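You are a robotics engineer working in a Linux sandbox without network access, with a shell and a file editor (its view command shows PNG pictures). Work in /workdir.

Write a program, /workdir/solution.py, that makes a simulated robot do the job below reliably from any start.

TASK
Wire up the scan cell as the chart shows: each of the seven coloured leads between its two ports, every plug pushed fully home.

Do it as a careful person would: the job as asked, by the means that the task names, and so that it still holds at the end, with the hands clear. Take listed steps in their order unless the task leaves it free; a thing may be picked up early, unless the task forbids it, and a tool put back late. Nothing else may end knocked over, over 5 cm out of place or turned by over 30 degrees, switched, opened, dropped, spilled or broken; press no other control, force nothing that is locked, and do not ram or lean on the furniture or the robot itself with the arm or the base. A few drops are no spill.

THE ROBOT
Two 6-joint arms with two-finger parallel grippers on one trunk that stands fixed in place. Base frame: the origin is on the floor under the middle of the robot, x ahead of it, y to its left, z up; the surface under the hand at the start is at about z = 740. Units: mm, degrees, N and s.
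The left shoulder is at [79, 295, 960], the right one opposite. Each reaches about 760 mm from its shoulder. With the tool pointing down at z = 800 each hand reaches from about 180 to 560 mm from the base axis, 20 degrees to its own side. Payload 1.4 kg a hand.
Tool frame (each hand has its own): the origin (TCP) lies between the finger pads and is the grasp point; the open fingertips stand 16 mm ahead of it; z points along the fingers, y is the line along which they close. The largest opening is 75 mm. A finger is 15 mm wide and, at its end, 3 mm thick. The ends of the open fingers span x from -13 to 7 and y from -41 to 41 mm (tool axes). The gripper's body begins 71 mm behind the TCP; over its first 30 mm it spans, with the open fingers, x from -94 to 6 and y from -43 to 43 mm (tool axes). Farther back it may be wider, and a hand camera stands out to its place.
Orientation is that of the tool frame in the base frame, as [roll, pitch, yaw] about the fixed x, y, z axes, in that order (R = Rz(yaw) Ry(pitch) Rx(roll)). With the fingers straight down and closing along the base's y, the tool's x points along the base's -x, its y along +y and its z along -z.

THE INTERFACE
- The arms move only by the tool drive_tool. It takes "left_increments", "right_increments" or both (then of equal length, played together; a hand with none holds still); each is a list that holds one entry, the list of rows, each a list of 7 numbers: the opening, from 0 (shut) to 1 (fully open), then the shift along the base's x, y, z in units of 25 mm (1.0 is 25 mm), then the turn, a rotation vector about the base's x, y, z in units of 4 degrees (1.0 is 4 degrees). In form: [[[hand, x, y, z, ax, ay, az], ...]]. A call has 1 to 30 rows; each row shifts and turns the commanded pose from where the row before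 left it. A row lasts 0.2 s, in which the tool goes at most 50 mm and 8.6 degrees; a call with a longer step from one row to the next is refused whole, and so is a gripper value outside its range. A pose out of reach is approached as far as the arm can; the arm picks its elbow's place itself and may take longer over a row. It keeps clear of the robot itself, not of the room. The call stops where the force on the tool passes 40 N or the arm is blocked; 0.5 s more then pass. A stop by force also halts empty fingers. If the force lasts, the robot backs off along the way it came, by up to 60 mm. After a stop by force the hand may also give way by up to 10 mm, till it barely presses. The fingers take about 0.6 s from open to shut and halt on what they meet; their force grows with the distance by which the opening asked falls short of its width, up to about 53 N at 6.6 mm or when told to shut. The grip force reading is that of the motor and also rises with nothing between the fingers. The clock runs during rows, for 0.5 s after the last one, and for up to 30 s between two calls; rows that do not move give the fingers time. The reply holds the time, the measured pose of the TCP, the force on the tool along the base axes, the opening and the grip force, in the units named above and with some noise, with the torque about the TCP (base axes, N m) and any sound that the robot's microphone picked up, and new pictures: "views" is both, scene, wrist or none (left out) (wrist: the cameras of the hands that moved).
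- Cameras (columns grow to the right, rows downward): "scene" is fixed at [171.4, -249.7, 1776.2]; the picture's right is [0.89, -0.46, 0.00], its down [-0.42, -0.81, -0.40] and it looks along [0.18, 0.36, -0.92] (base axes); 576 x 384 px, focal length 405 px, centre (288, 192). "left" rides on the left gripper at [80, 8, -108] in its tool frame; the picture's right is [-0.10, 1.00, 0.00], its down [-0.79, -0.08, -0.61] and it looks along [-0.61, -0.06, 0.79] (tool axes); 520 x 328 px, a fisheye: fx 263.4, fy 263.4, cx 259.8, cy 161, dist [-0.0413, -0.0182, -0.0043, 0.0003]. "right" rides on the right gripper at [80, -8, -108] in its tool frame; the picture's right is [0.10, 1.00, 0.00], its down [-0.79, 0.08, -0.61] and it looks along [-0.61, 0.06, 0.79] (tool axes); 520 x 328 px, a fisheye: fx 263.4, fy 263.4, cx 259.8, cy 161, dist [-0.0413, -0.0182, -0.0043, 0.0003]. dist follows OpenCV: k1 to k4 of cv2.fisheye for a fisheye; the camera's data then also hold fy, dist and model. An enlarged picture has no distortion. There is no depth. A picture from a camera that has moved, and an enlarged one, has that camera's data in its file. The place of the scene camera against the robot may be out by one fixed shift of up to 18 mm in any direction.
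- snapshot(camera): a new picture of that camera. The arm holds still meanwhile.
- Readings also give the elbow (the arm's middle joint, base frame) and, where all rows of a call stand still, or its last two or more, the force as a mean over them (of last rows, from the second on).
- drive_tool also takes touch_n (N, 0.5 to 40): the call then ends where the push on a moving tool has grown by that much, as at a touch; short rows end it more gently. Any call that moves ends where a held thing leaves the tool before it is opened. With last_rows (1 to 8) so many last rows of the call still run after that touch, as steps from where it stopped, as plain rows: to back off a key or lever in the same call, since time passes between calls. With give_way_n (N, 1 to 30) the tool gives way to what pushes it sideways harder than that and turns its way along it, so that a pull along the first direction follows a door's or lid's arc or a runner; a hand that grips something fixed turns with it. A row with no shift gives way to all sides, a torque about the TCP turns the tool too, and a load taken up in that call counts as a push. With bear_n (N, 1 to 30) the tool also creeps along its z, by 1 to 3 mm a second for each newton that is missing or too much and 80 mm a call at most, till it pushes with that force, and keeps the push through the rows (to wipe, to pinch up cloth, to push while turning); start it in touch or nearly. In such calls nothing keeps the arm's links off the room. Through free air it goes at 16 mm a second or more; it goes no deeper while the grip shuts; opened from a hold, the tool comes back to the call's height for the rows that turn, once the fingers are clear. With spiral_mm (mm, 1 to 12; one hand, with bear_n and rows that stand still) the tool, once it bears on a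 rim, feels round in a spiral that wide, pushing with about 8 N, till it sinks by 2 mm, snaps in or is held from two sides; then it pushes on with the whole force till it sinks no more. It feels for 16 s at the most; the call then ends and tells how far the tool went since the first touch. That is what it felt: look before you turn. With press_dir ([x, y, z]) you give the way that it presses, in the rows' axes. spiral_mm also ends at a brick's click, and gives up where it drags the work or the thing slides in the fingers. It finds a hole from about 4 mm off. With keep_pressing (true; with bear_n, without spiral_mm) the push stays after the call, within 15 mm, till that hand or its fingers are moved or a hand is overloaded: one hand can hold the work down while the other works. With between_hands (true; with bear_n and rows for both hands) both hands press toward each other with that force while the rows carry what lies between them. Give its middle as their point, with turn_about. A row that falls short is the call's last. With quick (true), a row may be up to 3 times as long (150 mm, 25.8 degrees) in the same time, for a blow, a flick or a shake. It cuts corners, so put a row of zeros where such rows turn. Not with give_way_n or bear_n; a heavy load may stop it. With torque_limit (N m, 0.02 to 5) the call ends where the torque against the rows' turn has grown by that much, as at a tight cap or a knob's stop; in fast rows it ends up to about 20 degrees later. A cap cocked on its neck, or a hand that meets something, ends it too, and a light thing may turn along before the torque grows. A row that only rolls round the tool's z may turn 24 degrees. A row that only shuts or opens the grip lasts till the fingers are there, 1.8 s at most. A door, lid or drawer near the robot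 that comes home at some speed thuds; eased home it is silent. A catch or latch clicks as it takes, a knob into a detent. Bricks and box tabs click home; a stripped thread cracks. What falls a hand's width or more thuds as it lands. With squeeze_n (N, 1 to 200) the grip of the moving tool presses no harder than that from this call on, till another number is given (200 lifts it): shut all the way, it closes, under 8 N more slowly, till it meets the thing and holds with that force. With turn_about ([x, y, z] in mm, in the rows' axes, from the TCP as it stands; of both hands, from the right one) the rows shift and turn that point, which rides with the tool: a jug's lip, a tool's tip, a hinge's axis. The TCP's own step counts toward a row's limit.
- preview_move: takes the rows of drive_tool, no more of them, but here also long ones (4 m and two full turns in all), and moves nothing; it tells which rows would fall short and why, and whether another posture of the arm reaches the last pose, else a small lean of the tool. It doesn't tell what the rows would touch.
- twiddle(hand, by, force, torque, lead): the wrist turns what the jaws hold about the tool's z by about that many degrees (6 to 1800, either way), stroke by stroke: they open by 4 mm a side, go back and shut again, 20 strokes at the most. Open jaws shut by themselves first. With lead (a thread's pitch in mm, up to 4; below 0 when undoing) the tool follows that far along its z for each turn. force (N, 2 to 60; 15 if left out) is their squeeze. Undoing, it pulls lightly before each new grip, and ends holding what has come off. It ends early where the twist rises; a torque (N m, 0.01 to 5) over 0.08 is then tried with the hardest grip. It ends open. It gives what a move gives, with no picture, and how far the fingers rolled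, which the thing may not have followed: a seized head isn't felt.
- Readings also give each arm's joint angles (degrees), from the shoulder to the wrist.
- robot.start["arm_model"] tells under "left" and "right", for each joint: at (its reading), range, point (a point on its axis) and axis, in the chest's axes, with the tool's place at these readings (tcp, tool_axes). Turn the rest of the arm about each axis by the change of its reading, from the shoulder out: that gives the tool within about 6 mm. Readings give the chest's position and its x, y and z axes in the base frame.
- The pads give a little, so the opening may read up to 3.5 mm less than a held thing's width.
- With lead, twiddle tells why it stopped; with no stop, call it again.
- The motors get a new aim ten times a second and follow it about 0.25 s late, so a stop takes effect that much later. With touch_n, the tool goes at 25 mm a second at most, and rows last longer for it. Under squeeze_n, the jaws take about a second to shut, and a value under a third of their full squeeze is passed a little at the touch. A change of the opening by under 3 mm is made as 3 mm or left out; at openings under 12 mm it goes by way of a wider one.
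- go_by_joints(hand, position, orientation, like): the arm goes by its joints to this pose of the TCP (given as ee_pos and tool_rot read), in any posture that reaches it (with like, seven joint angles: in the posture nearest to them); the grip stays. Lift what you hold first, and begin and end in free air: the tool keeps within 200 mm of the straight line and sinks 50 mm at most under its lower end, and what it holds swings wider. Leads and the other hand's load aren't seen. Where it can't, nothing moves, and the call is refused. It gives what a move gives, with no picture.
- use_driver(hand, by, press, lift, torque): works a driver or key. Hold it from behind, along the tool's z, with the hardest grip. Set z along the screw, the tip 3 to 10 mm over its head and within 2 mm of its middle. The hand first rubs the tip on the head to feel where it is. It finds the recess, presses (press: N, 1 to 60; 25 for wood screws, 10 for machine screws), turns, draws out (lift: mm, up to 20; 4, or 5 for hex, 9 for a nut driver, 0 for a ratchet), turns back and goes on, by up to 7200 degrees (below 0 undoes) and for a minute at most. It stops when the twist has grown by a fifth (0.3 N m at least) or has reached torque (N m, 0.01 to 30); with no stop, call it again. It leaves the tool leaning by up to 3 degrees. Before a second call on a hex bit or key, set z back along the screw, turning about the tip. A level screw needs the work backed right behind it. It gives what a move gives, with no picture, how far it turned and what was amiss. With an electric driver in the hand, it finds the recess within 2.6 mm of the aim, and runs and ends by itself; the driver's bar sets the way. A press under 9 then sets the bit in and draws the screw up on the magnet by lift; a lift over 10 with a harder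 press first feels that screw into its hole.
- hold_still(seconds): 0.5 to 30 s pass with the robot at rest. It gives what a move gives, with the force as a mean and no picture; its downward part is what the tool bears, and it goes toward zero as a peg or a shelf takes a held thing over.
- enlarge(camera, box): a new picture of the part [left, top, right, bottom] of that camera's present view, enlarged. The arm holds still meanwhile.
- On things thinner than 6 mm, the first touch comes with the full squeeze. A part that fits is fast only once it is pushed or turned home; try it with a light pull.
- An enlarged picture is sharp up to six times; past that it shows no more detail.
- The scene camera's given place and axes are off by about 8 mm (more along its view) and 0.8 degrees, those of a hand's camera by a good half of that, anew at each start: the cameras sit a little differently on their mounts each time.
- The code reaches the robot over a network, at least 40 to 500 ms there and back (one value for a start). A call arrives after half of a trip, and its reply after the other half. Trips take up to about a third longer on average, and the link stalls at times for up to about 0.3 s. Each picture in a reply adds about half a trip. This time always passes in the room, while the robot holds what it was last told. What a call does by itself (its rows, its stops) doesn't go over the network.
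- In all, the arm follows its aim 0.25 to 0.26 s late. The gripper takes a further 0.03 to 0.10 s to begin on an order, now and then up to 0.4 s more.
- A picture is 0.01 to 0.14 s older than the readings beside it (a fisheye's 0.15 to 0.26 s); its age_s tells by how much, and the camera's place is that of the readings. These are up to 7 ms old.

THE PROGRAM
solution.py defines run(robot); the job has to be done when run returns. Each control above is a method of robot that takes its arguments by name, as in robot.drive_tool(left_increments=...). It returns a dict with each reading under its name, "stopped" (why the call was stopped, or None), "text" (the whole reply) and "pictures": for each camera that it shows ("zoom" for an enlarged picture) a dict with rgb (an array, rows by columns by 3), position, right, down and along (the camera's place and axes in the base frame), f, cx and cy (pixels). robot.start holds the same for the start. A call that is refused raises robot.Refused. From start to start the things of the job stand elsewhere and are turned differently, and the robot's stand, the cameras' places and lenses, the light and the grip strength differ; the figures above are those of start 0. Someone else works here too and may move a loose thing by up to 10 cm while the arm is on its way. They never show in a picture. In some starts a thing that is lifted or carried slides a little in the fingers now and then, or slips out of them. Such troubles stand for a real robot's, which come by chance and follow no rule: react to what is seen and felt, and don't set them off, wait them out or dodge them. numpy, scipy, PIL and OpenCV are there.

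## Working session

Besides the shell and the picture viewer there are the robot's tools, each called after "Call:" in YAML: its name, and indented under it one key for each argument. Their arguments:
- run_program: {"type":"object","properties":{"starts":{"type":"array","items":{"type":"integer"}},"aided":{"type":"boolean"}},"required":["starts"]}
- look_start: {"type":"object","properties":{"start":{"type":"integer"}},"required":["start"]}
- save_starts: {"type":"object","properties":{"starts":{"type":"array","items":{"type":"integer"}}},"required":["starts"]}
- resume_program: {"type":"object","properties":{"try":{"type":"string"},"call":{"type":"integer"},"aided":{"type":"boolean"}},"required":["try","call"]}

Start 0 reads:
time_s: 0.0
left_ee_pos: [323.7, 229.3, 978.0]
left_tool_rot: [179.8, 0.5, 179.6]
left_contact_force: [-0.4, 0.1, -0.2]
left_torque: [0.0, 0.02, -0.02]
left_gripper_width: 75.0
left_grip_force: 0.1
left_joint angles: [13.1, 9.1, 0.0, 95.1, 75.4, 90.3, 12.7]
left_elbow: [119.9, 285.9, 1220.9]
right_ee_pos: [274.9, -435.0, 974.8]
right_tool_rot: [-179.8, -0.7, 179.5]
right_contact_force: [0.4, -0.7, -0.1]
right_torque: [-0.02, -0.02, 0.03]
right_gripper_width: 75.0
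right_grip_force: 0.1
right_joint angles: [-27.3, 4.9, 0.0, 100.8, 74.9, 90.6, -26.8]
right_elbow: [98.0, -319.1, 1223.0]
chest position: [-0.0, 0.1, 960.1]
chest axes: [[1.0, 0.0, 0.0], [0.0, 1.0, 0.0], [0.0, 0.0, 1.0]]
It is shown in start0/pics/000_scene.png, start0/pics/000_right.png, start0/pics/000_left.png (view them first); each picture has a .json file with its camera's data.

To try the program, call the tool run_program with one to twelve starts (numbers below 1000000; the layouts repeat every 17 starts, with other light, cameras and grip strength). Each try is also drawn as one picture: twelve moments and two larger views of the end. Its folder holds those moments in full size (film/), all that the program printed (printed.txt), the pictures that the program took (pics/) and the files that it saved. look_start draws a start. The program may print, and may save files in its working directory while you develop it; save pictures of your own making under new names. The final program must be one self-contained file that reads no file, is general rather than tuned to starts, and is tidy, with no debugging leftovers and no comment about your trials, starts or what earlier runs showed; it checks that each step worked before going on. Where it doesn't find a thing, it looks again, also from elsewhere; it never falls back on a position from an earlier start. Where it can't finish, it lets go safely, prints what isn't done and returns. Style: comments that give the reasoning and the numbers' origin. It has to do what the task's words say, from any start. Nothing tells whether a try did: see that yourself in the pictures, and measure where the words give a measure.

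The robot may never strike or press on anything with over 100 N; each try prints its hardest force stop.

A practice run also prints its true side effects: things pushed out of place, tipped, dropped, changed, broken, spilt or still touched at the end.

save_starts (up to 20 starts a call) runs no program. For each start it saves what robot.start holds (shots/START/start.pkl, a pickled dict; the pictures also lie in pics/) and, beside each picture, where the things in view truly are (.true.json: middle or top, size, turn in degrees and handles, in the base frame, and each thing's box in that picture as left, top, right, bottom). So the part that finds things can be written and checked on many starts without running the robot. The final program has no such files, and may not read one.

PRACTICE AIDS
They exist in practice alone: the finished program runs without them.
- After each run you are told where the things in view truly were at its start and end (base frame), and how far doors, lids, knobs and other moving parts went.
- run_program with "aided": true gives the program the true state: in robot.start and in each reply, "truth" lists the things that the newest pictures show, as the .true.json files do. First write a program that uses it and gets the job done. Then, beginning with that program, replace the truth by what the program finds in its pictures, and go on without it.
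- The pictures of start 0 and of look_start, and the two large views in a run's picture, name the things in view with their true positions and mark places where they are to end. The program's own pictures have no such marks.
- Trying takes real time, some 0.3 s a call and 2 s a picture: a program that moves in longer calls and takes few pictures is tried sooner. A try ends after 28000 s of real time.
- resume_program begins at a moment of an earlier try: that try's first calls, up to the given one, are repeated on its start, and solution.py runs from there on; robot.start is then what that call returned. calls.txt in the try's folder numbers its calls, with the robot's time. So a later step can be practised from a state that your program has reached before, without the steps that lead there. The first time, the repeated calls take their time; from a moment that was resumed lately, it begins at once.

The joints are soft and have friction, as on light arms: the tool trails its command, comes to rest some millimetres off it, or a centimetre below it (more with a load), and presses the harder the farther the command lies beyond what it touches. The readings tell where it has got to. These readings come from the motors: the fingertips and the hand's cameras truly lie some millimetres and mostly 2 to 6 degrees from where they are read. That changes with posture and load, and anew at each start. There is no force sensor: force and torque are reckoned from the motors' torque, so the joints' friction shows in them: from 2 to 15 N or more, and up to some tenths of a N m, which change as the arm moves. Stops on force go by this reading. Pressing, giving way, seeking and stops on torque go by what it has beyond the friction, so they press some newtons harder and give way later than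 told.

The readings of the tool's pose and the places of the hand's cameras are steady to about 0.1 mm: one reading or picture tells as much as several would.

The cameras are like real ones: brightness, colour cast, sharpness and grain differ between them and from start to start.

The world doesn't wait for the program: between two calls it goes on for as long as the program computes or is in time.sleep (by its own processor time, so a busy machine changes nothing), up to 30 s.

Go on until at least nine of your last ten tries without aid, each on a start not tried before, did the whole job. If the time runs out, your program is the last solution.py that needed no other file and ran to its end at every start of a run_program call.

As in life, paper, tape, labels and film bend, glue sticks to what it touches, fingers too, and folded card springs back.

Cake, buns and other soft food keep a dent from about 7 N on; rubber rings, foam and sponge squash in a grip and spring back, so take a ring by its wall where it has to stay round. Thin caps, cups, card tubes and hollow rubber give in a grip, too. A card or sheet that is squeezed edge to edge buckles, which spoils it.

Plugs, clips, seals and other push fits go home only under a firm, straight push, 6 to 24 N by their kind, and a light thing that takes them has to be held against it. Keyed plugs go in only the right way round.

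```bash
cd /workdir; ls -laR . | head -50; cat start0/pics/*.json; nproc; free -g; python3 -c "import cv2, scipy, numpy; print(cv2.__version__, scipy.__version__, numpy.__version__)"
```

```text
.:
total 16
drwxr-xr-x  4 agent agent 4096 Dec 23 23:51 .
drwxr-xr-x 22 root  root  4096 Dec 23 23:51 ..
drwxr-xr-x  2 agent agent 4096 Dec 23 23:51 pics
drwxr-xr-x  3 agent agent 4096 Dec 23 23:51 start0

./pics:
total 8
drwxr-xr-x 2 agent agent 4096 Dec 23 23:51 .
drwxr-xr-x 4 agent agent 4096 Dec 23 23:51 ..

./start0:
total 12
drwxr-xr-x 3 agent agent 4096 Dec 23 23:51 .
drwxr-xr-x 4 agent agent 4096 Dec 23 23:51 ..
drwxr-xr-x 2 agent agent 4096 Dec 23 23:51 pics

./start0/pics:
total 880
drwxr-xr-x 2 agent agent   4096 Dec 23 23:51 .
drwxr-xr-x 3 agent agent   4096 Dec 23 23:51 ..
-rw-r--r-- 1 agent agent    275 Jan  1  1970 000_left.json
-rw-r--r-- 1 agent agent 271624 Jan  1  1970 000_left.png
-rw-r--r-- 1 agent agent    272 Jan  1  1970 000_right.json
-rw-r--r-- 1 agent agent 247820 Jan  1  1970 000_right.png
-rw-r--r-- 1 agent agent    196 Jan  1  1970 000_scene.json
-rw-r--r-- 1 agent agent 355997 Jan  1  1970 000_scene.png
{"position": [243.5, 237.3, 1085.4], "right": [0.1063, 0.9943, 0.0033], "down": [0.7816, -0.0856, 0.6178], "along": [0.6146, -0.0631, -0.7863], "f": 263.4, "cx": 259.8, "cy": 161.0, "fy": 263.4, "dist": [-0.0413, -0.0182, -0.0043, 0.0003], "model": "fisheye", "age_s": 0.173}{"position": [196.5, -441.5, 1084.7], "right": [-0.0864, 0.9962, -0.0032], "down": [0.796, 0.071, 0.601], "along": [0.599, 0.0494, -0.7992], "f": 263.4, "cx": 259.8, "cy": 161.0, "fy": 263.4, "dist": [-0.0413, -0.0182, -0.0043, 0.0003], "model": "fisheye", "age_s": 0.245}{"position": [171.4, -249.7, 1776.2], "right": [0.8877, -0.4605, 0.0], "down": [-0.4219, -0.8133, -0.4008], "along":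 [0.1845, 0.3558, -0.9162], "f": 404.7, "cx": 288.0, "cy": 192.0, "age_s": 0.11}2
               total        used        free      shared  buff/cache   available
Mem:               3           0           3           0           0           3
Swap:              0           0           0
4.12.0 1.16.1 2.3.5
```

View /workdir/start0/pics/000_scene.png

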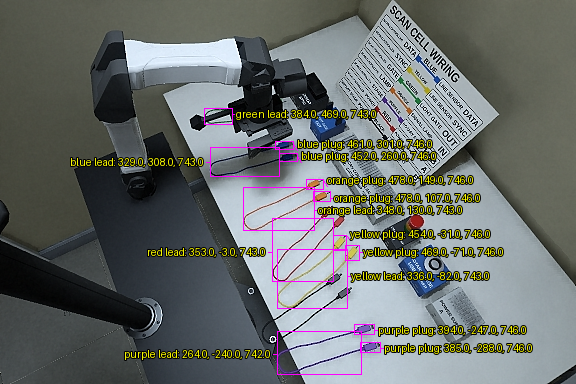

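View /workdir/start0/pics/000_right.png

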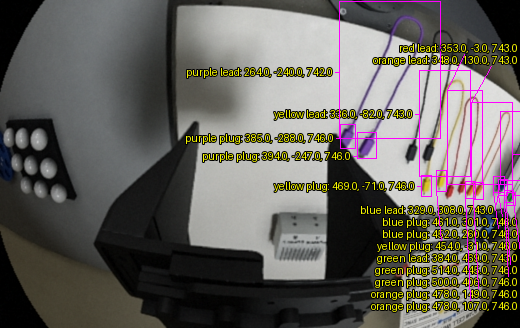

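View /workdir/start0/pics/000_left.png

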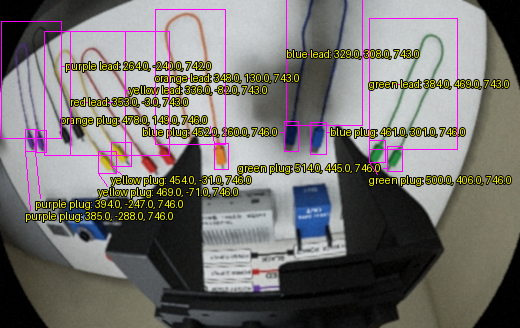

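Call:
save_starts:
  starts: [0,1,2,3,4,5,6,7,8,9,10,11,12,13,14,15,16]

```text
shots/0: start.pkl, pics/000_scene.true.json, pics/000_right.true.json, pics/000_left.true.json
shots/1: start.pkl, pics/000_scene.true.json, pics/000_right.true.json, pics/000_left.true.json
shots/2: start.pkl, pics/000_scene.true.json, pics/000_right.true.json, pics/000_left.true.json
shots/3: start.pkl, pics/000_scene.true.json, pics/000_right.true.json, pics/000_left.true.json
shots/4: start.pkl, pics/000_scene.true.json, pics/000_right.true.json, pics/000_left.true.json
shots/5: start.pkl, pics/000_scene.true.json, pics/000_right.true.json, pics/000_left.true.json
shots/6: start.pkl, pics/000_scene.true.json, pics/000_right.true.json, pics/000_left.true.json
shots/7: start.pkl, pics/000_scene.true.json, pics/000_right.true.json, pics/000_left.true.json
shots/8: start.pkl, pics/000_scene.true.json, pics/000_right.true.json, pics/000_left.true.json
shots/9: start.pkl, pics/000_scene.true.json, pics/000_right.true.json, pics/000_left.true.json
shots/10: start.pkl, pics/000_scene.true.json, pics/000_right.true.json, pics/000_left.true.json
shots/11: start.pkl, pics/000_scene.true.json, pics/000_right.true.json, pics/000_left.true.json
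shots/12: start.pkl, pics/000_scene.true.json, pics/000_right.true.json, pics/000_left.true.json
shots/13: start.pkl, pics/000_scene.true.json, pics/000_right.true.json, pics/000_left.true.json
shots/14: start.pkl, pics/000_scene.true.json, pics/000_right.true.json, pics/000_left.true.json
shots/15: start.pkl, pics/000_scene.true.json, pics/000_right.true.json, pics/000_left.true.json
shots/16: start.pkl, pics/000_scene.true.json, pics/000_right.true.json, pics/000_left.true.json
```

```bash
cd /workdir; ls -R shots/0; cat shots/0/pics/000_scene.true.json; echo; python3 -c "
import pickle
d=pickle.load(open('shots/0/start.pkl','rb'))
for k,v in d.items():
    if k=='pictures':
        for c,p in v.items(): print(c,{a:(b.shape if a=='rgb' else b) for a,b in p.items()})
    else: print(k,':',v)
"
```

```text
shots/0:
pics
start.pkl

shots/0/pics:
000_left.json
000_left.png
000_left.true.json
000_right.json
000_right.png
000_right.true.json
000_scene.json
000_scene.png
000_scene.true.json
{"time_s": 0.0, "things": [{"name": "blue lead", "centre": [329.0, 308.0, 743.0], "corners": [[428.0, 265.0, 746.0], [437.0, 306.0, 746.0], [245.0, 343.0, 742.0], [236.0, 314.0, 742.0]], "top_z": 746.0, "box": [210, 147, 279, 176]}, {"name": "blue plug", "centre": [461.0, 301.0, 746.0], "size": [16.0, 13.0, 53.0], "yaw": -102.0, "tilt": 90, "foot_top_z": [740.0, 753.0], "box": [275, 141, 293, 149]}, {"name": "blue plug", "centre": [452.0, 260.0, 746.0], "size": [16.0, 13.0, 53.0], "yaw": -102.0, "tilt": 90, "foot_top_z": [740.0, 753.0], "box": [279, 153, 297, 161]}, {"name": "yellow lead", "centre": [336.0, -82.0, 743.0], "corners": [[254.0, -114.0, 742.0], [446.0, -79.0, 746.0], [431.0, -40.0, 746.0], [245.0, -78.0, 742.0]], "top_z": 746.0, "box": [277, 249, 347, 308]}, {"name": "yellow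 plug", "centre": [454.0, -31.0, 746.0], "size": [16.0, 13.0, 54.0], "yaw": -69.0, "tilt": 90, "foot_top_z": [740.0, 753.0], "box": [333, 235, 346, 250]}, {"name": "yellow plug", "centre": [469.0, -71.0, 746.0], "size": [16.0, 13.0, 54.0], "yaw": -69.0, "tilt": 90, "foot_top_z": [740.0, 753.0], "box": [345, 245, 359, 260]}, {"name": "green lead", "centre": [384.0, 469.0, 743.0], "corners": [[477.0, 414.0, 746.0], [491.0, 454.0, 746.0], [305.0, 516.0, 742.0], [294.0, 483.0, 742.0]], "top_z": 746.0, "box": [204, 108, 232, 124]}, {"name": "green plug", "centre": [514.0, 445.0, 746.0], "size": [16.0, 13.0, 54.0], "yaw": -110.0, "tilt": 90, "foot_top_z": [740.0, 753.0]}, {"name": "green plug", "centre": [500.0, 406.0, 746.0], "size": [16.0, 13.0, 54.0], "yaw": -110.0, "tilt": 90, "foot_top_z": [740.0, 753.0]}, {"name": "orange lead", "centre": [348.0, 130.0, 743.0], "corners": [[262.0, 112.0, 742.0], [453.0, 107.0, 746.0], [453.0, 149.0, 746.0], [258.0, 149.0, 742.0]], "top_z": 746.0, "box": [243, 187, 314, 230]}, {"name": "orange plug", "centre": [478.0, 149.0, 746.0], "size": [16.0, 13.0, 54.0], "yaw": -91.0, "tilt": 90, "foot_top_z": [740.0, 753.0], "box": [306, 179, 323, 189]}, {"name": "orange plug", "centre": [478.0, 107.0, 746.0], "size": [16.0, 13.0, 54.0], "yaw": -91.0, "tilt": 90, "foot_top_z": [740.0, 753.0], "box": [313, 191, 330, 201]}, {"name": "purple lead", "centre": [264.0, -240.0, 742.0], "corners": [[363.0, -283.0, 746.0], [372.0, -242.0, 746.0], [181.0, -205.0, 741.0], [177.0, -241.0, 741.0]], "top_z": 746.0, "box": [277, 331, 361, 374]}, {"name": "purple plug", "centre": [394.0, -247.0, 746.0], "size": [16.0, 13.0, 49.0], "yaw": -102.0, "tilt": 90, "foot_top_z": [740.0, 753.0], "box": [354, 324, 374, 334]}, {"name": "purple plug", "centre": [385.0, -288.0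, 746.0], "size": [16.0, 13.0, 49.0], "yaw": -102.0, "tilt": 90, "foot_top_z": [740.0, 753.0], "box": [360, 342, 380, 352]}, {"name": "red lead", "centre": [353.0, -3.0, 743.0], "corners": [[273.0, -50.0, 742.0], [460.0, 12.0, 746.0], [446.0, 52.0, 746.0], [262.0, -19.0, 742.0]], "top_z": 746.0, "box": [272, 218, 333, 281]}]}
stopped : None
text : time_s: 0.0
left_ee_pos: [323.7, 229.3, 978.0]
left_tool_rot: [179.8, 0.5, 179.6]
left_contact_force: [-0.4, 0.1, -0.2]
left_torque: [0.0, 0.02, -0.02]
left_gripper_width: 75.0
left_grip_force: 0.1
left_joint angles: [13.1, 9.1, 0.0, 95.1, 75.4, 90.3, 12.7]
left_elbow: [119.9, 285.9, 1220.9]
right_ee_pos: [274.9, -435.0, 974.8]
right_tool_rot: [-179.8, -0.7, 179.5]
right_contact_force: [0.4, -0.7, -0.1]
right_torque: [-0.02, -0.02, 0.03]
right_gripper_width: 75.0
right_grip_force: 0.1
right_joint angles: [-27.3, 4.9, 0.0, 100.8, 74.9, 90.6, -26.8]
right_elbow: [98.0, -319.1, 1223.0]
chest position: [-0.0, 0.1, 960.1]
chest axes: [[1.0, 0.0, 0.0], [0.0, 1.0, 0.0], [0.0, 0.0, 1.0]]
time_s : 0.0
left_ee_pos : [323.7, 229.3, 978.0]
left_tool_rot : [179.8, 0.5, 179.6]
left_contact_force : [-0.4, 0.1, -0.2]
left_torque : [0.0, 0.02, -0.02]
left_gripper_width : 75.0
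left_grip_force : 0.1
left_joint angles : [13.1, 9.1, 0.0, 95.1, 75.4, 90.3, 12.7]
left_elbow : [119.9, 285.9, 1220.9]
right_ee_pos : [274.9, -435.0, 974.8]
right_tool_rot : [-179.8, -0.7, 179.5]
right_contact_force : [0.4, -0.7, -0.1]
right_torque : [-0.02, -0.02, 0.03]
right_gripper_width : 75.0
right_grip_force : 0.1
right_joint angles : [-27.3, 4.9, 0.0, 100.8, 74.9, 90.6, -26.8]
right_elbow : [98.0, -319.1, 1223.0]
chest position : [-0.0, 0.1, 960.1]
chest axes : [[1.0, 0.0, 0.0], [0.0, 1.0, 0.0], [0.0, 0.0, 1.0]]
scene {'position': array([ 171.4, -249.7, 1776.2]), 'right': array([ 0.8877, -0.4605,  0.    ]), 'down': array([-0.4219, -0.8133, -0.4008]), 'along': array([ 0.1845,  0.3558, -0.9162]), 'f': 404.7, 'cx': 288.0, 'cy': 192.0, 'age_s': 0.11, 'rgb': (384, 576, 3)}
right {'position': array([ 196.5, -441.5, 1084.7]), 'right': array([-0.0864,  0.9962, -0.0032]), 'down': array([0.796, 0.071, 0.601]), 'along': array([ 0.599 ,  0.0494, -0.7992]), 'f': 263.4, 'cx': 259.8, 'cy': 161.0, 'fy': 263.4, 'dist': array([-0.0413, -0.0182, -0.0043,  0.0003]), 'model': 'fisheye', 'age_s': 0.245, 'rgb': (328, 520, 3)}
left {'position': array([ 243.5,  237.3, 1085.4]), 'right': array([0.1063, 0.9943, 0.0033]), 'down': array([ 0.7816, -0.0856,  0.6178]), 'along': array([ 0.6146, -0.0631, -0.7863]), 'f': 263.4, 'cx': 259.8, 'cy': 161.0, 'fy': 263.4, 'dist': array([-0.0413, -0.0182, -0.0043,  0.0003]), 'model': 'fisheye', 'age_s': 0.173, 'rgb': (328, 520, 3)}
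arm_model : {'left': {'at': [13.13, 9.1, 0.0, 95.12, 75.35, 90.25, 12.73], 'range': [[-148.0, 173.0], [-88.0, 118.0], [0.0, 0.0], [2.0, 175.0], [-88.0, 88.0], [2.0, 178.0], [-118.0, 118.0]], 'point': [[60.0, 300.0, -40.9], [79.5, 295.4, 0.0], [79.5, 295.4, 0.0], [120.1, 285.9, 260.7], [365.8, 228.6, 258.6], [404.8, 219.6, 184.9], [366.6, 228.6, 149.3]], 'axis': [[0.0, 0.0, -1.0], [0.2272, 0.9738, 0.0], [0.0, 0.0, 0.0], [0.2272, 0.9738, 0.0], [0.2272, 0.9738, 0.0], [0.9738, -0.2272, 0.0074], [-0.0082, -0.0026, 1.0]], 'slides': [False, False, False, False, False, False, False], 'tcp': [323.7, 229.3, 18.0], 'tool_axes': [[-0.9999, 0.007, -0.0082], [0.007, 1.0, 0.0027], [0.0082, 0.0026, -1.0]]}, 'right': {'at': [-27.31, 4.88, 0.0, 100.82, 74.85, 90.55, -26.76], 'range': [[-148.0, 173.0], [-88.0, 118.0], [0.0, 0.0], [2.0, 175.0], [-88.0, 88.0], [2.0, 178.0], [-118.0, 118.0]], 'point': [[60.0, -300.0, -40.9], [77.8, -309.2, 0.0], [77.8, -309.2, 0.0], [97.7, -319.5, 263.0], [321.7, -435.1, 254.5], [356.2, -452.9, 180.2], [320.6, -435.0, 145.2]], 'axis': [[0.0, 0.0, 1.0], [0.4588, 0.8885, 0.0], [0.0, 0.0, 0.0], [0.4588, 0.8885, 0.0], [0.4588, 0.8885, 0.0], [-0.8885, 0.4588, 0.0096], [-0.0129, -0.0042, -0.9999]], 'slides': [False, False, False, False, False, False, False], 'tcp': [274.9, -435.1, 14.8], 'tool_axes': [[-0.9999, 0.0095, 0.0129], [0.0095, 0.9999, -0.0043], [-0.0129, -0.0042, -0.9999]]}}
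```

```bash
cd /workdir; mkdir -p tmp; python3 -c "
import cv2, numpy as np
ims=[cv2.imread(f'shots/{i}/pics/000_scene.png') for i in range(17)]
cv2.imwrite('tmp/a.png',cv2.resize(ims[0],None,fx=3,fy=3,interpolation=cv2.INTER_CUBIC))
cv2.imwrite('tmp/b.png',np.vstack([np.hstack(ims[i*3:i*3+3]) for i in range(3)]))
ims.append(ims[0]*0)
cv2.imwrite('tmp/c.png',np.vstack([np.hstack(ims[9+i*3:9+i*3+3]) for i in range(3)]))
"; cat shots/*/pics/*.true.json | grep -o '"name": "[^"]*"' | sort | uniq -c
```

```text
     51 "name": "blue lead"
    102 "name": "blue plug"
     51 "name": "green lead"
    102 "name": "green plug"
     51 "name": "orange lead"
    102 "name": "orange plug"
     51 "name": "purple lead"
    102 "name": "purple plug"
     51 "name": "red lead"
     51 "name": "yellow lead"
    102 "name": "yellow plug"
```

View /workdir/tmp/a.png

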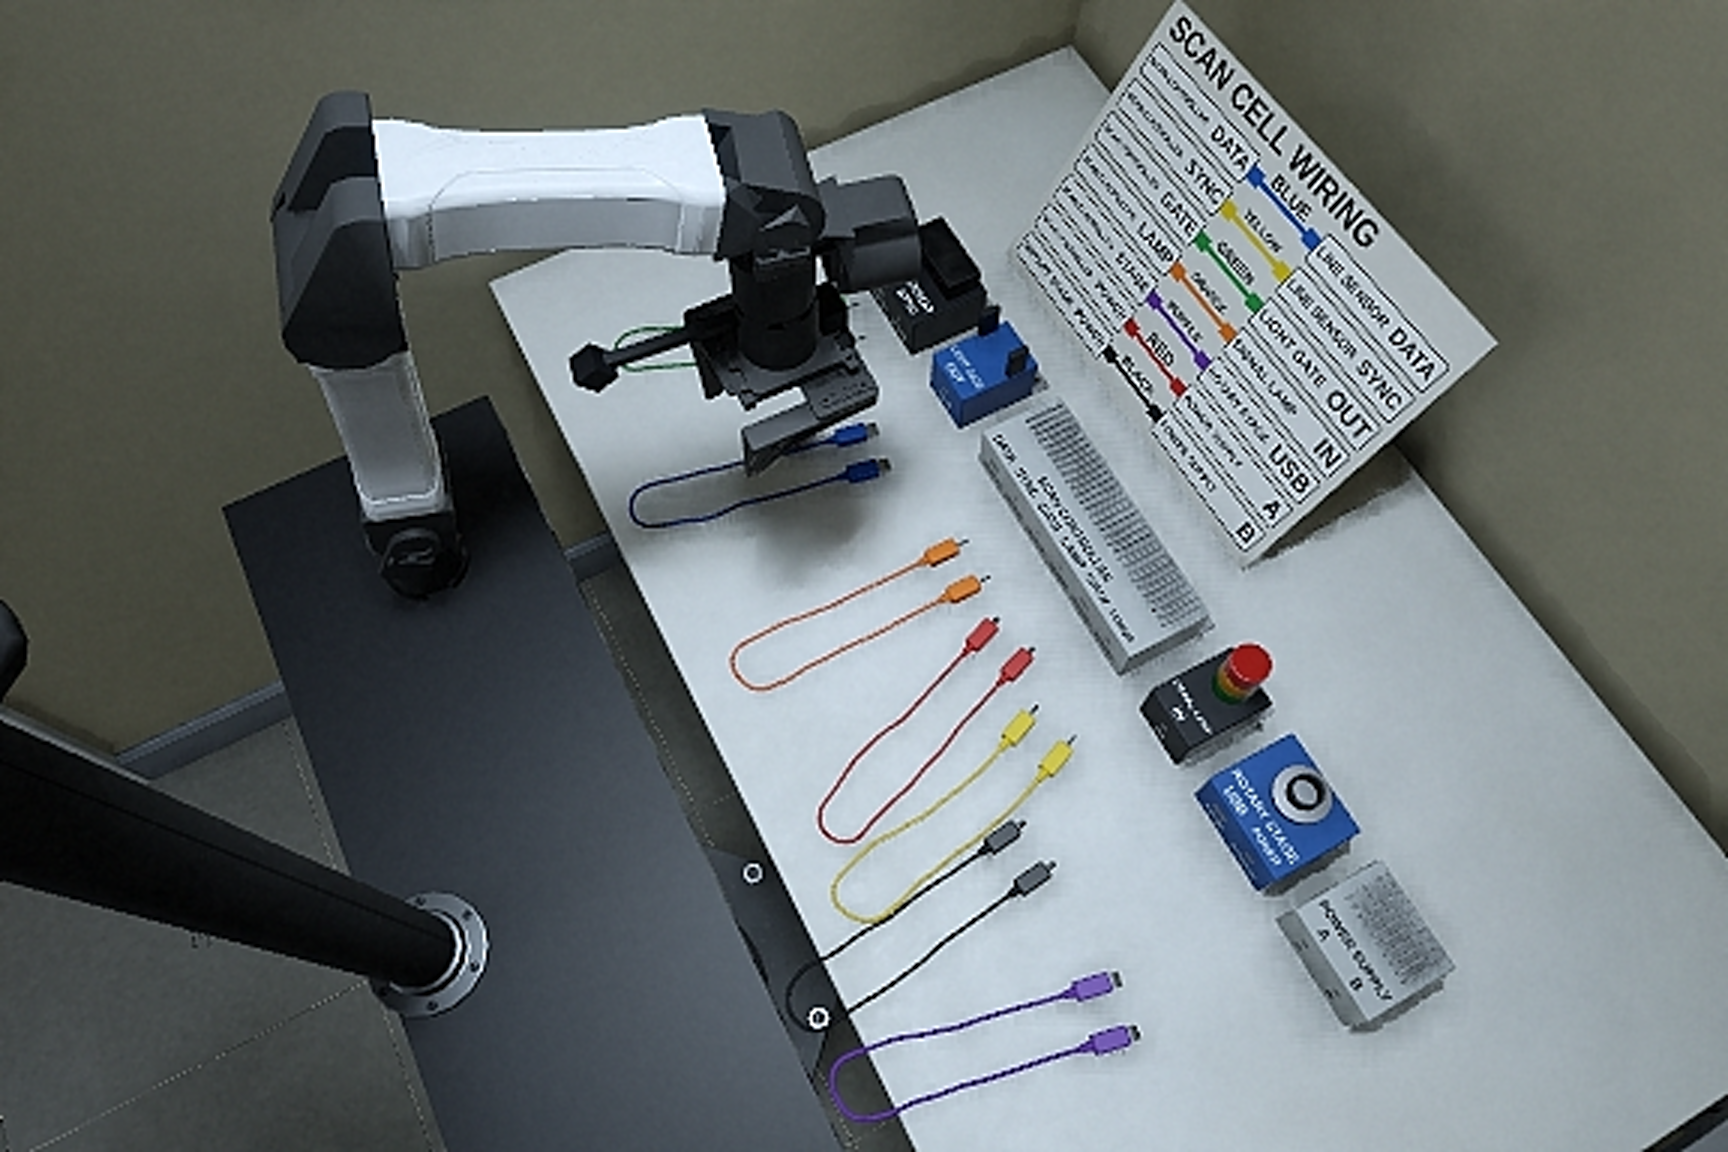

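View /workdir/tmp/b.png

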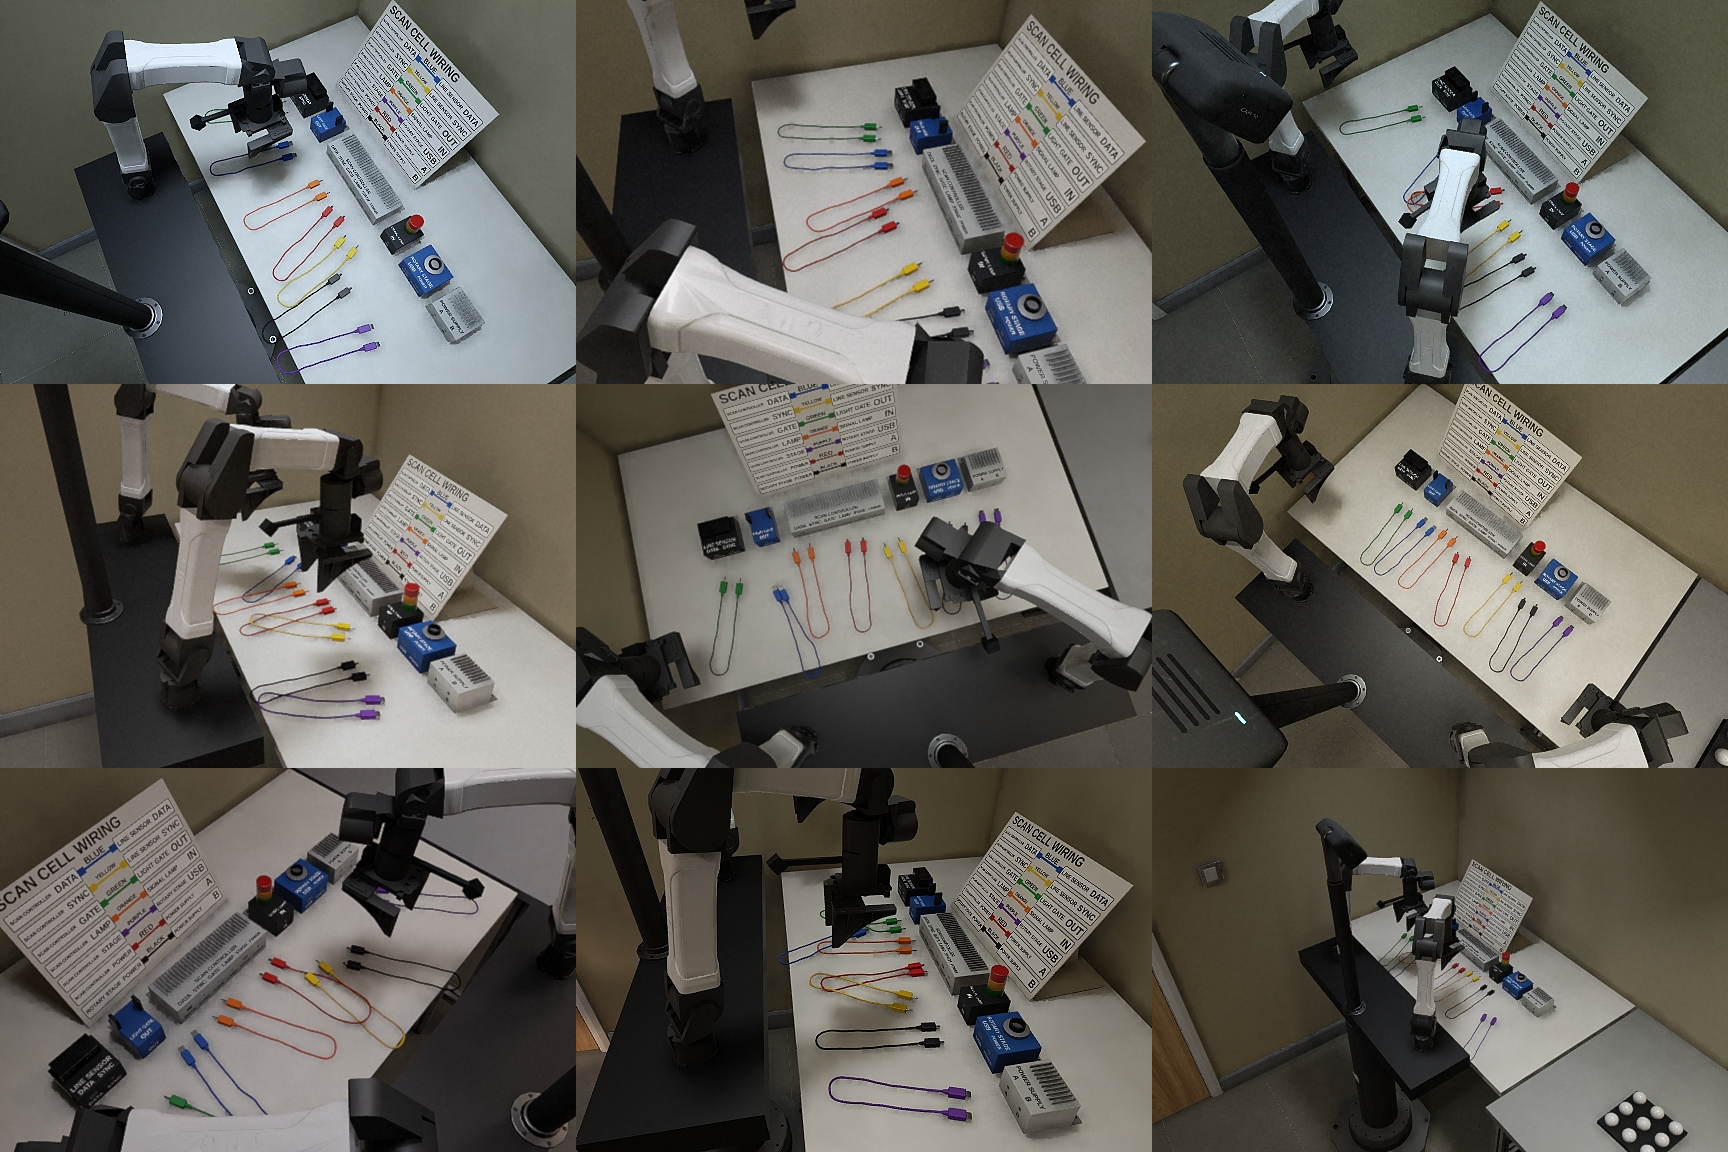

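View /workdir/tmp/c.png

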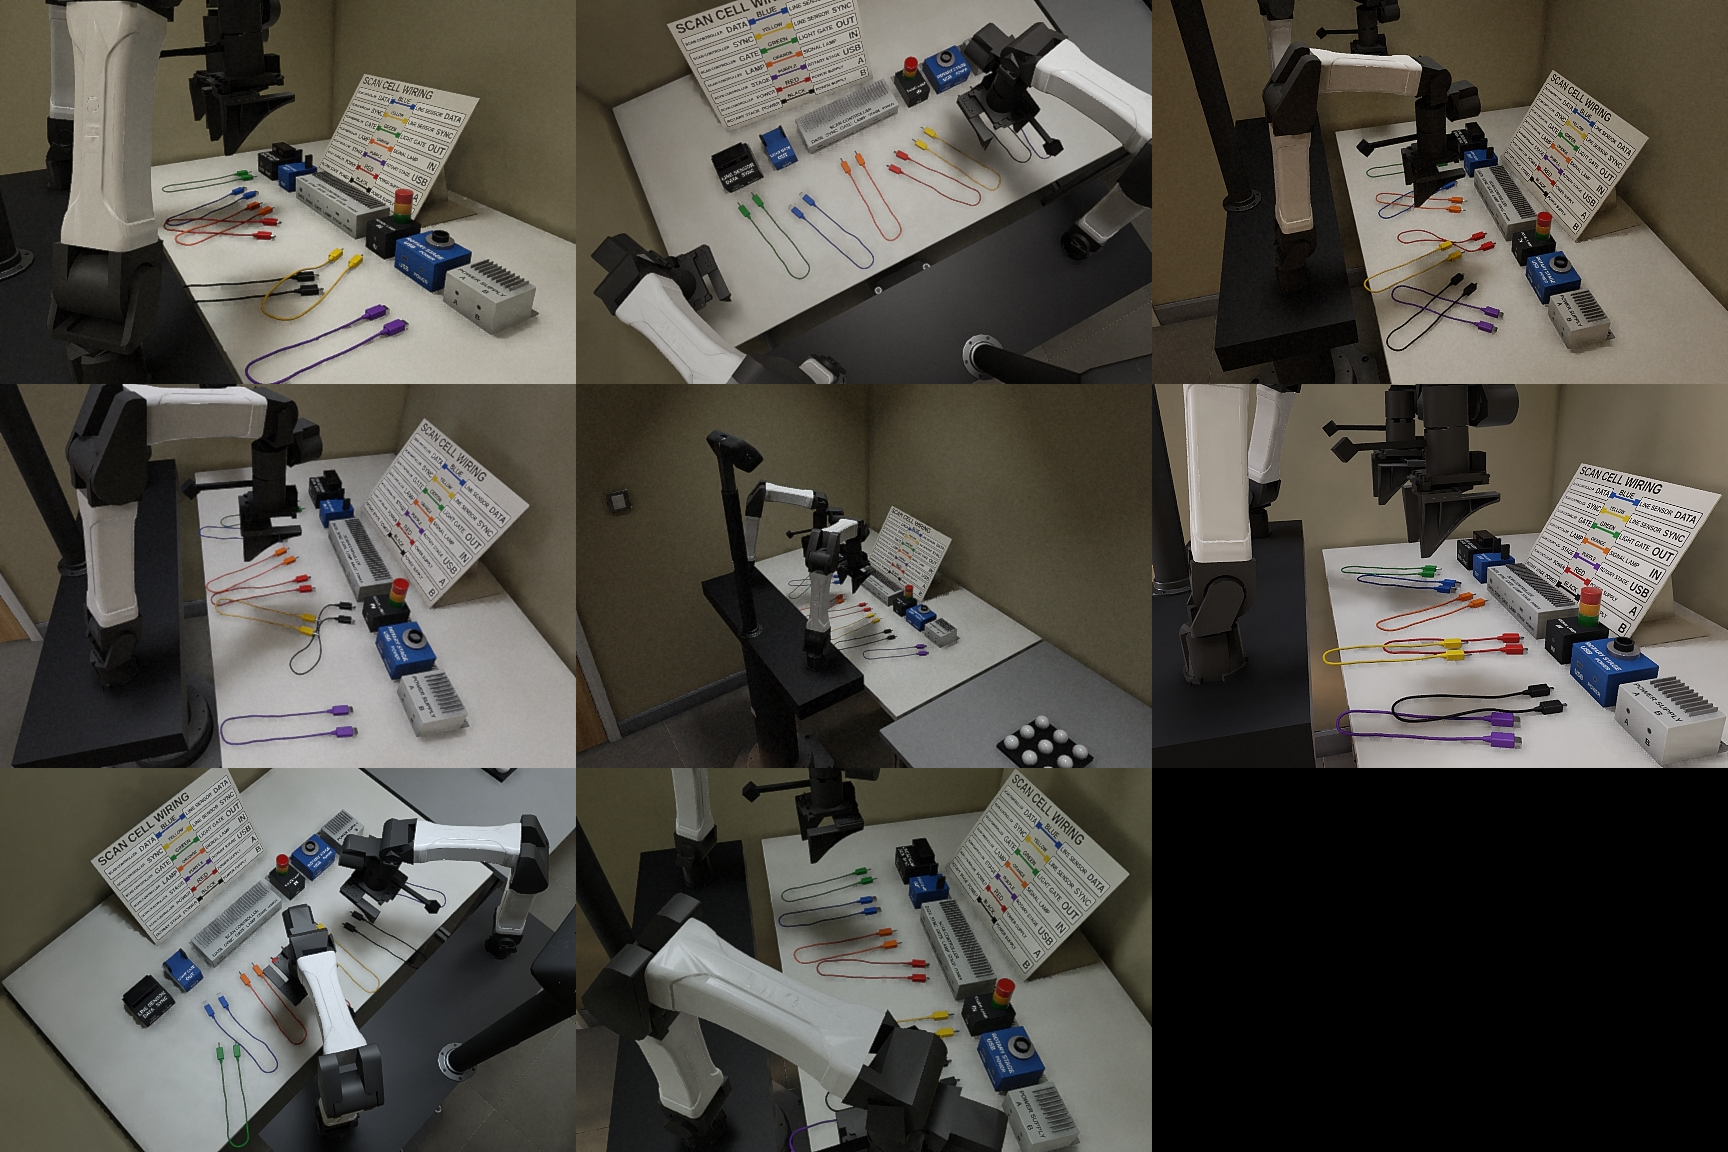

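```bash
cd /workdir; python3 -c "
import json,pickle,cv2,numpy as np
for i in range(17):
    t=json.load(open(f'shots/{i}/pics/000_scene.true.json'))['things']
    d=pickle.load(open(f'shots/{i}/start.pkl','rb'))
    print(i,'L',d['left_ee_pos'],'R',d['right_ee_pos'],d['chest position'],'cam',d['pictures']['scene']['position'],d['pictures']['scene']['f'],d['pictures']['left']['f'],d['pictures']['right']['f'])
    print('   ',' '.join('%s(%d,%d,%d|%d,%d)'%(x['name'][0],*x['centre'],x['yaw']+90,x['size'][2]) for x in t if 'plug' in x['name']))
ims=[cv2.imread(f'shots/{i}/pics/000_{s}.png') for i in (0,4,10) for s in ('left','right')]
cv2.imwrite('tmp/a.png',cv2.resize(np.vstack([np.hstack(ims[i*2:i*2+2]) for i in range(3)]),None,fx=1.4,fy=1.4,interpolation=cv2.INTER_CUBIC))
"
```

```text
0 L [323.7, 229.3, 978.0] R [274.9, -435.0, 974.8] [-0.0, 0.1, 960.1] cam [ 171.4 -249.7 1776.2] 404.7 263.4 263.4
    b(461,301,746|-12,53) b(452,260,746|-12,53) y(454,-31,746|21,54) y(469,-71,746|21,54) g(514,445,746|-20,54) g(500,406,746|-20,54) o(478,149,746|-1,54) o(478,107,746|-1,54) p(394,-247,746|-12,49) p(385,-288,746|-12,49)
1 L [244.6, 479.7, 1003.8] R [273.6, -441.9, 977.5] [0.1, -0.1, 960.0] cam [ 235.5 -573.2 1605.6] 527.5 263.4 263.4
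    b(479,283,746|-14,53) b(469,242,746|-14,53) y(451,-41,746|17,54) y(460,-83,746|13,54) g(479,378,746|-17,54) g(466,338,746|-17,54) o(490,185,746|13,54) o(499,144,746|13,54) p(500,-255,746|3,49) p(502,-297,746|3,49)
2 L [244.0, 480.5, 976.3] R [265.7, -69.7, 997.9] [-0.0, -0.0, 960.0] cam [ -31.6 -491.4 1948.7] 527.5 263.4 263.4
    b(488,266,746|23,53) b(505,227,746|23,53) y(459,-42,746|6,54) y(463,-84,746|6,54) g(477,429,746|-19,54) g(463,389,746|-19,54) o(511,165,746|4,54) o(496,140,746|15,54) p(419,-260,746|6,49) p(424,-302,746|6,49)
3 L [301.0, 144.0, 978.0] R [345.3, -196.5, 978.0] [-0.0, 0.1, 960.0] cam [ -21.5 -988.4 1508.1] 527.5 263.4 263.4
    b(471,233,746|34,53) b(494,198,746|33,53) y(478,-101,746|-36,54) y(449,-132,746|-29,54) g(448,338,746|1,54) g(449,296,746|1,54) o(428,111,747|2,54) o(434,69,746|2,54) p(424,-333,746|-20,49) p(397,-363,746|-18,49)
4 L [240.8, 478.2, 1022.7] R [262.3, -82.3, 1016.1] [0.0, -0.1, 960.2] cam [ 228.8  120.9 1811.1] 412.8 263.4 263.4
    b(419,301,746|11,53) b(415,283,746|12,53) y(455,-11,746|6,54) y(459,-52,746|6,54) g(479,434,746|-21,54) g(464,395,746|-21,54) o(506,229,746|3,54) o(507,188,746|-3,54) p(474,-284,746|-8,49) p(468,-325,746|-8,49)
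5 L [265.9, 451.6, 977.5] R [253.6, -470.0, 977.7] [-0.1, 0.0, 960.3] cam [ 157.3 -144.2 1797.7] 339.2 263.4 263.4
    b(477,211,746|-5,53) b(474,169,746|-5,53) y(512,-130,746|-2,54) y(511,-172,746|-2,54) g(470,309,746|6,54) g(474,267,746|6,54) o(494,130,746|-2,54) o(493,88,746|-2,54) p(500,-336,746|-6,49) p(496,-378,746|-6,49)
6 L [245.4, 476.2, 977.4] R [316.1, -108.4, 978.6] [-0.1, 0.1, 959.9] cam [ 113.8  471.9 1665.6] 527.5 263.4 263.4
    b(497,263,746|-11,53) b(502,223,746|-9,53) y(430,-28,746|-5,54) y(426,-70,746|-5,54) g(442,375,746|18,54) g(449,335,746|19,54) o(498,161,746|19,54) o(512,122,746|19,54) p(434,-301,746|34,49) p(458,-336,746|34,49)
7 L [279.4, 429.3, 975.8] R [293.0, -160.5, 978.3] [-0.0, 0.1, 960.0] cam [ 232.9 -794.6 1384. ] 430.9 263.4 263.4
    b(385,176,746|28,53) b(403,138,747|25,53) y(458,-119,746|-32,54) y(435,-155,746|-28,54) g(499,179,746|1,54) g(500,137,746|1,54) o(511,83,746|-10,54) o(502,42,746|-10,54) p(477,-378,746|-20,49) p(463,-417,746|-20,49)
8 L [288.5, 172.6, 999.8] R [267.0, -67.8, 977.9] [-0.0, 0.0, 960.1] cam [ -580.7 -1314.   2240.8] 527.5 263.4 263.4
    b(401,270,746|18,53) b(414,230,746|18,53) y(500,-6,746|2,54) y(502,-48,746|2,54) g(418,387,746|26,54) g(436,349,746|26,54) o(501,157,746|-35,54) o(477,122,746|-35,54) p(382,-245,746|27,49) p(401,-283,746|27,49)
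9 L [325.2, 226.9, 978.3] R [267.6, -52.1, 1008.8] [-0.0, 0.2, 960.0] cam [  70.8 -662.  1161.5] 466.9 263.4 263.4
    b(446,370,746|21,53) b(460,331,746|21,53) y(486,-22,746|27,54) y(506,-60,746|27,54) g(508,493,746|-3,54) g(506,451,746|-3,54) o(442,264,746|18,54) o(456,225,746|21,54) p(440,-202,746|2,49) p(442,-244,746|2,49)
10 L [280.7, 431.2, 975.7] R [323.7, -226.9, 978.2] [0.0, -0.0, 960.1] cam [ 156.2  160.2 1780.5] 429.0 263.4 263.4
    b(435,221,746|23,53) b(451,182,746|23,53) y(452,-142,746|28,54) y(472,-179,746|28,54) g(500,338,746|12,54) g(509,297,746|12,54) o(487,59,746|2,54) o(489,17,746|2,54) p(492,-402,746|0,49) p(492,-444,746|0,49)
11 L [291.9, 407.3, 976.2] R [320.5, -231.3, 978.0] [-0.0, 0.0, 959.9] cam [  137.5 -1116.   1592.8] 527.5 263.4 263.4
    b(469,121,746|23,53) b(490,84,747|26,53) y(411,-162,746|16,54) y(423,-202,746|16,54) g(501,242,746|2,54) g(503,200,746|2,54) o(491,8,746|-24,54) o(474,-30,746|-25,54) p(445,-391,746|-38,49) p(419,-425,746|-37,49)
12 L [273.1, 437.8, 974.4] R [304.2, -137.7, 978.3] [0.0, -0.2, 960.0] cam [ 248.  -745.2 1462.3] 415.2 263.4 263.4
    b(431,172,746|-16,53) b(419,132,746|-16,53) y(436,-161,746|-28,54) y(422,-197,746|-32,54) g(494,299,746|9,54) g(501,258,746|9,54) o(418,79,746|23,54) o(434,40,746|20,54) p(437,-392,746|-7,49) p(432,-434,746|-7,49)
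13 L [298.9, 150.1, 978.6] R [314.7, -113.3, 978.6] [0.2, -0.0, 959.9] cam [ -553.  -1513.   2028.9] 527.5 263.4 263.4
    b(509,298,746|-27,53) b(483,253,746|-23,53) y(459,-47,746|-1,54) y(458,-89,746|-1,54) g(438,398,747|30,54) g(456,361,747|31,54) o(430,148,746|6,54) o(413,113,746|8,54) p(498,-321,746|-28,49) p(478,-358,746|-28,49)
14 L [317.5, 102.9, 978.7] R [318.6, -233.7, 978.2] [0.1, 0.2, 959.9] cam [ 162.1 -862.2 1147. ] 486.4 263.4 263.4
    b(486,170,746|-33,53) b(463,135,746|-33,53) y(407,-116,746|-11,54) y(399,-157,746|-11,54) g(469,281,746|-23,54) g(452,242,746|-23,54) o(496,82,746|19,54) o(510,42,746|19,54) p(406,-341,746|-22,49) p(391,-380,746|-22,49)
15 L [292.4, 161.9, 978.9] R [311.6, -124.1, 978.1] [0.1, 0.0, 960.0] cam [  92.6  430.9 2053.4] 527.5 263.4 263.4
    b(482,310,746|-13,53) b(472,269,746|-13,53) y(437,-23,746|0,54) y(436,-65,746|0,54) g(379,365,746|-36,54) g(354,331,746|-36,54) o(478,186,746|-8,54) o(472,145,746|-8,54) p(439,-260,746|25,49) p(457,-298,746|25,49)
16 L [301.2, 144.5, 1021.6] R [256.1, -465.1, 977.3] [-0.1, -0.1, 959.9] cam [ 228.7 -643.9 1560.6] 490.3 263.4 263.4
    b(447,266,746|1,53) b(448,224,746|1,53) y(515,-115,746|-5,54) y(512,-157,746|-5,54) g(461,382,746|9,54) g(467,340,746|9,54) o(466,144,746|1,54) o(467,102,746|1,54) p(397,-275,746|4,49) p(401,-317,746|4,49)
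```

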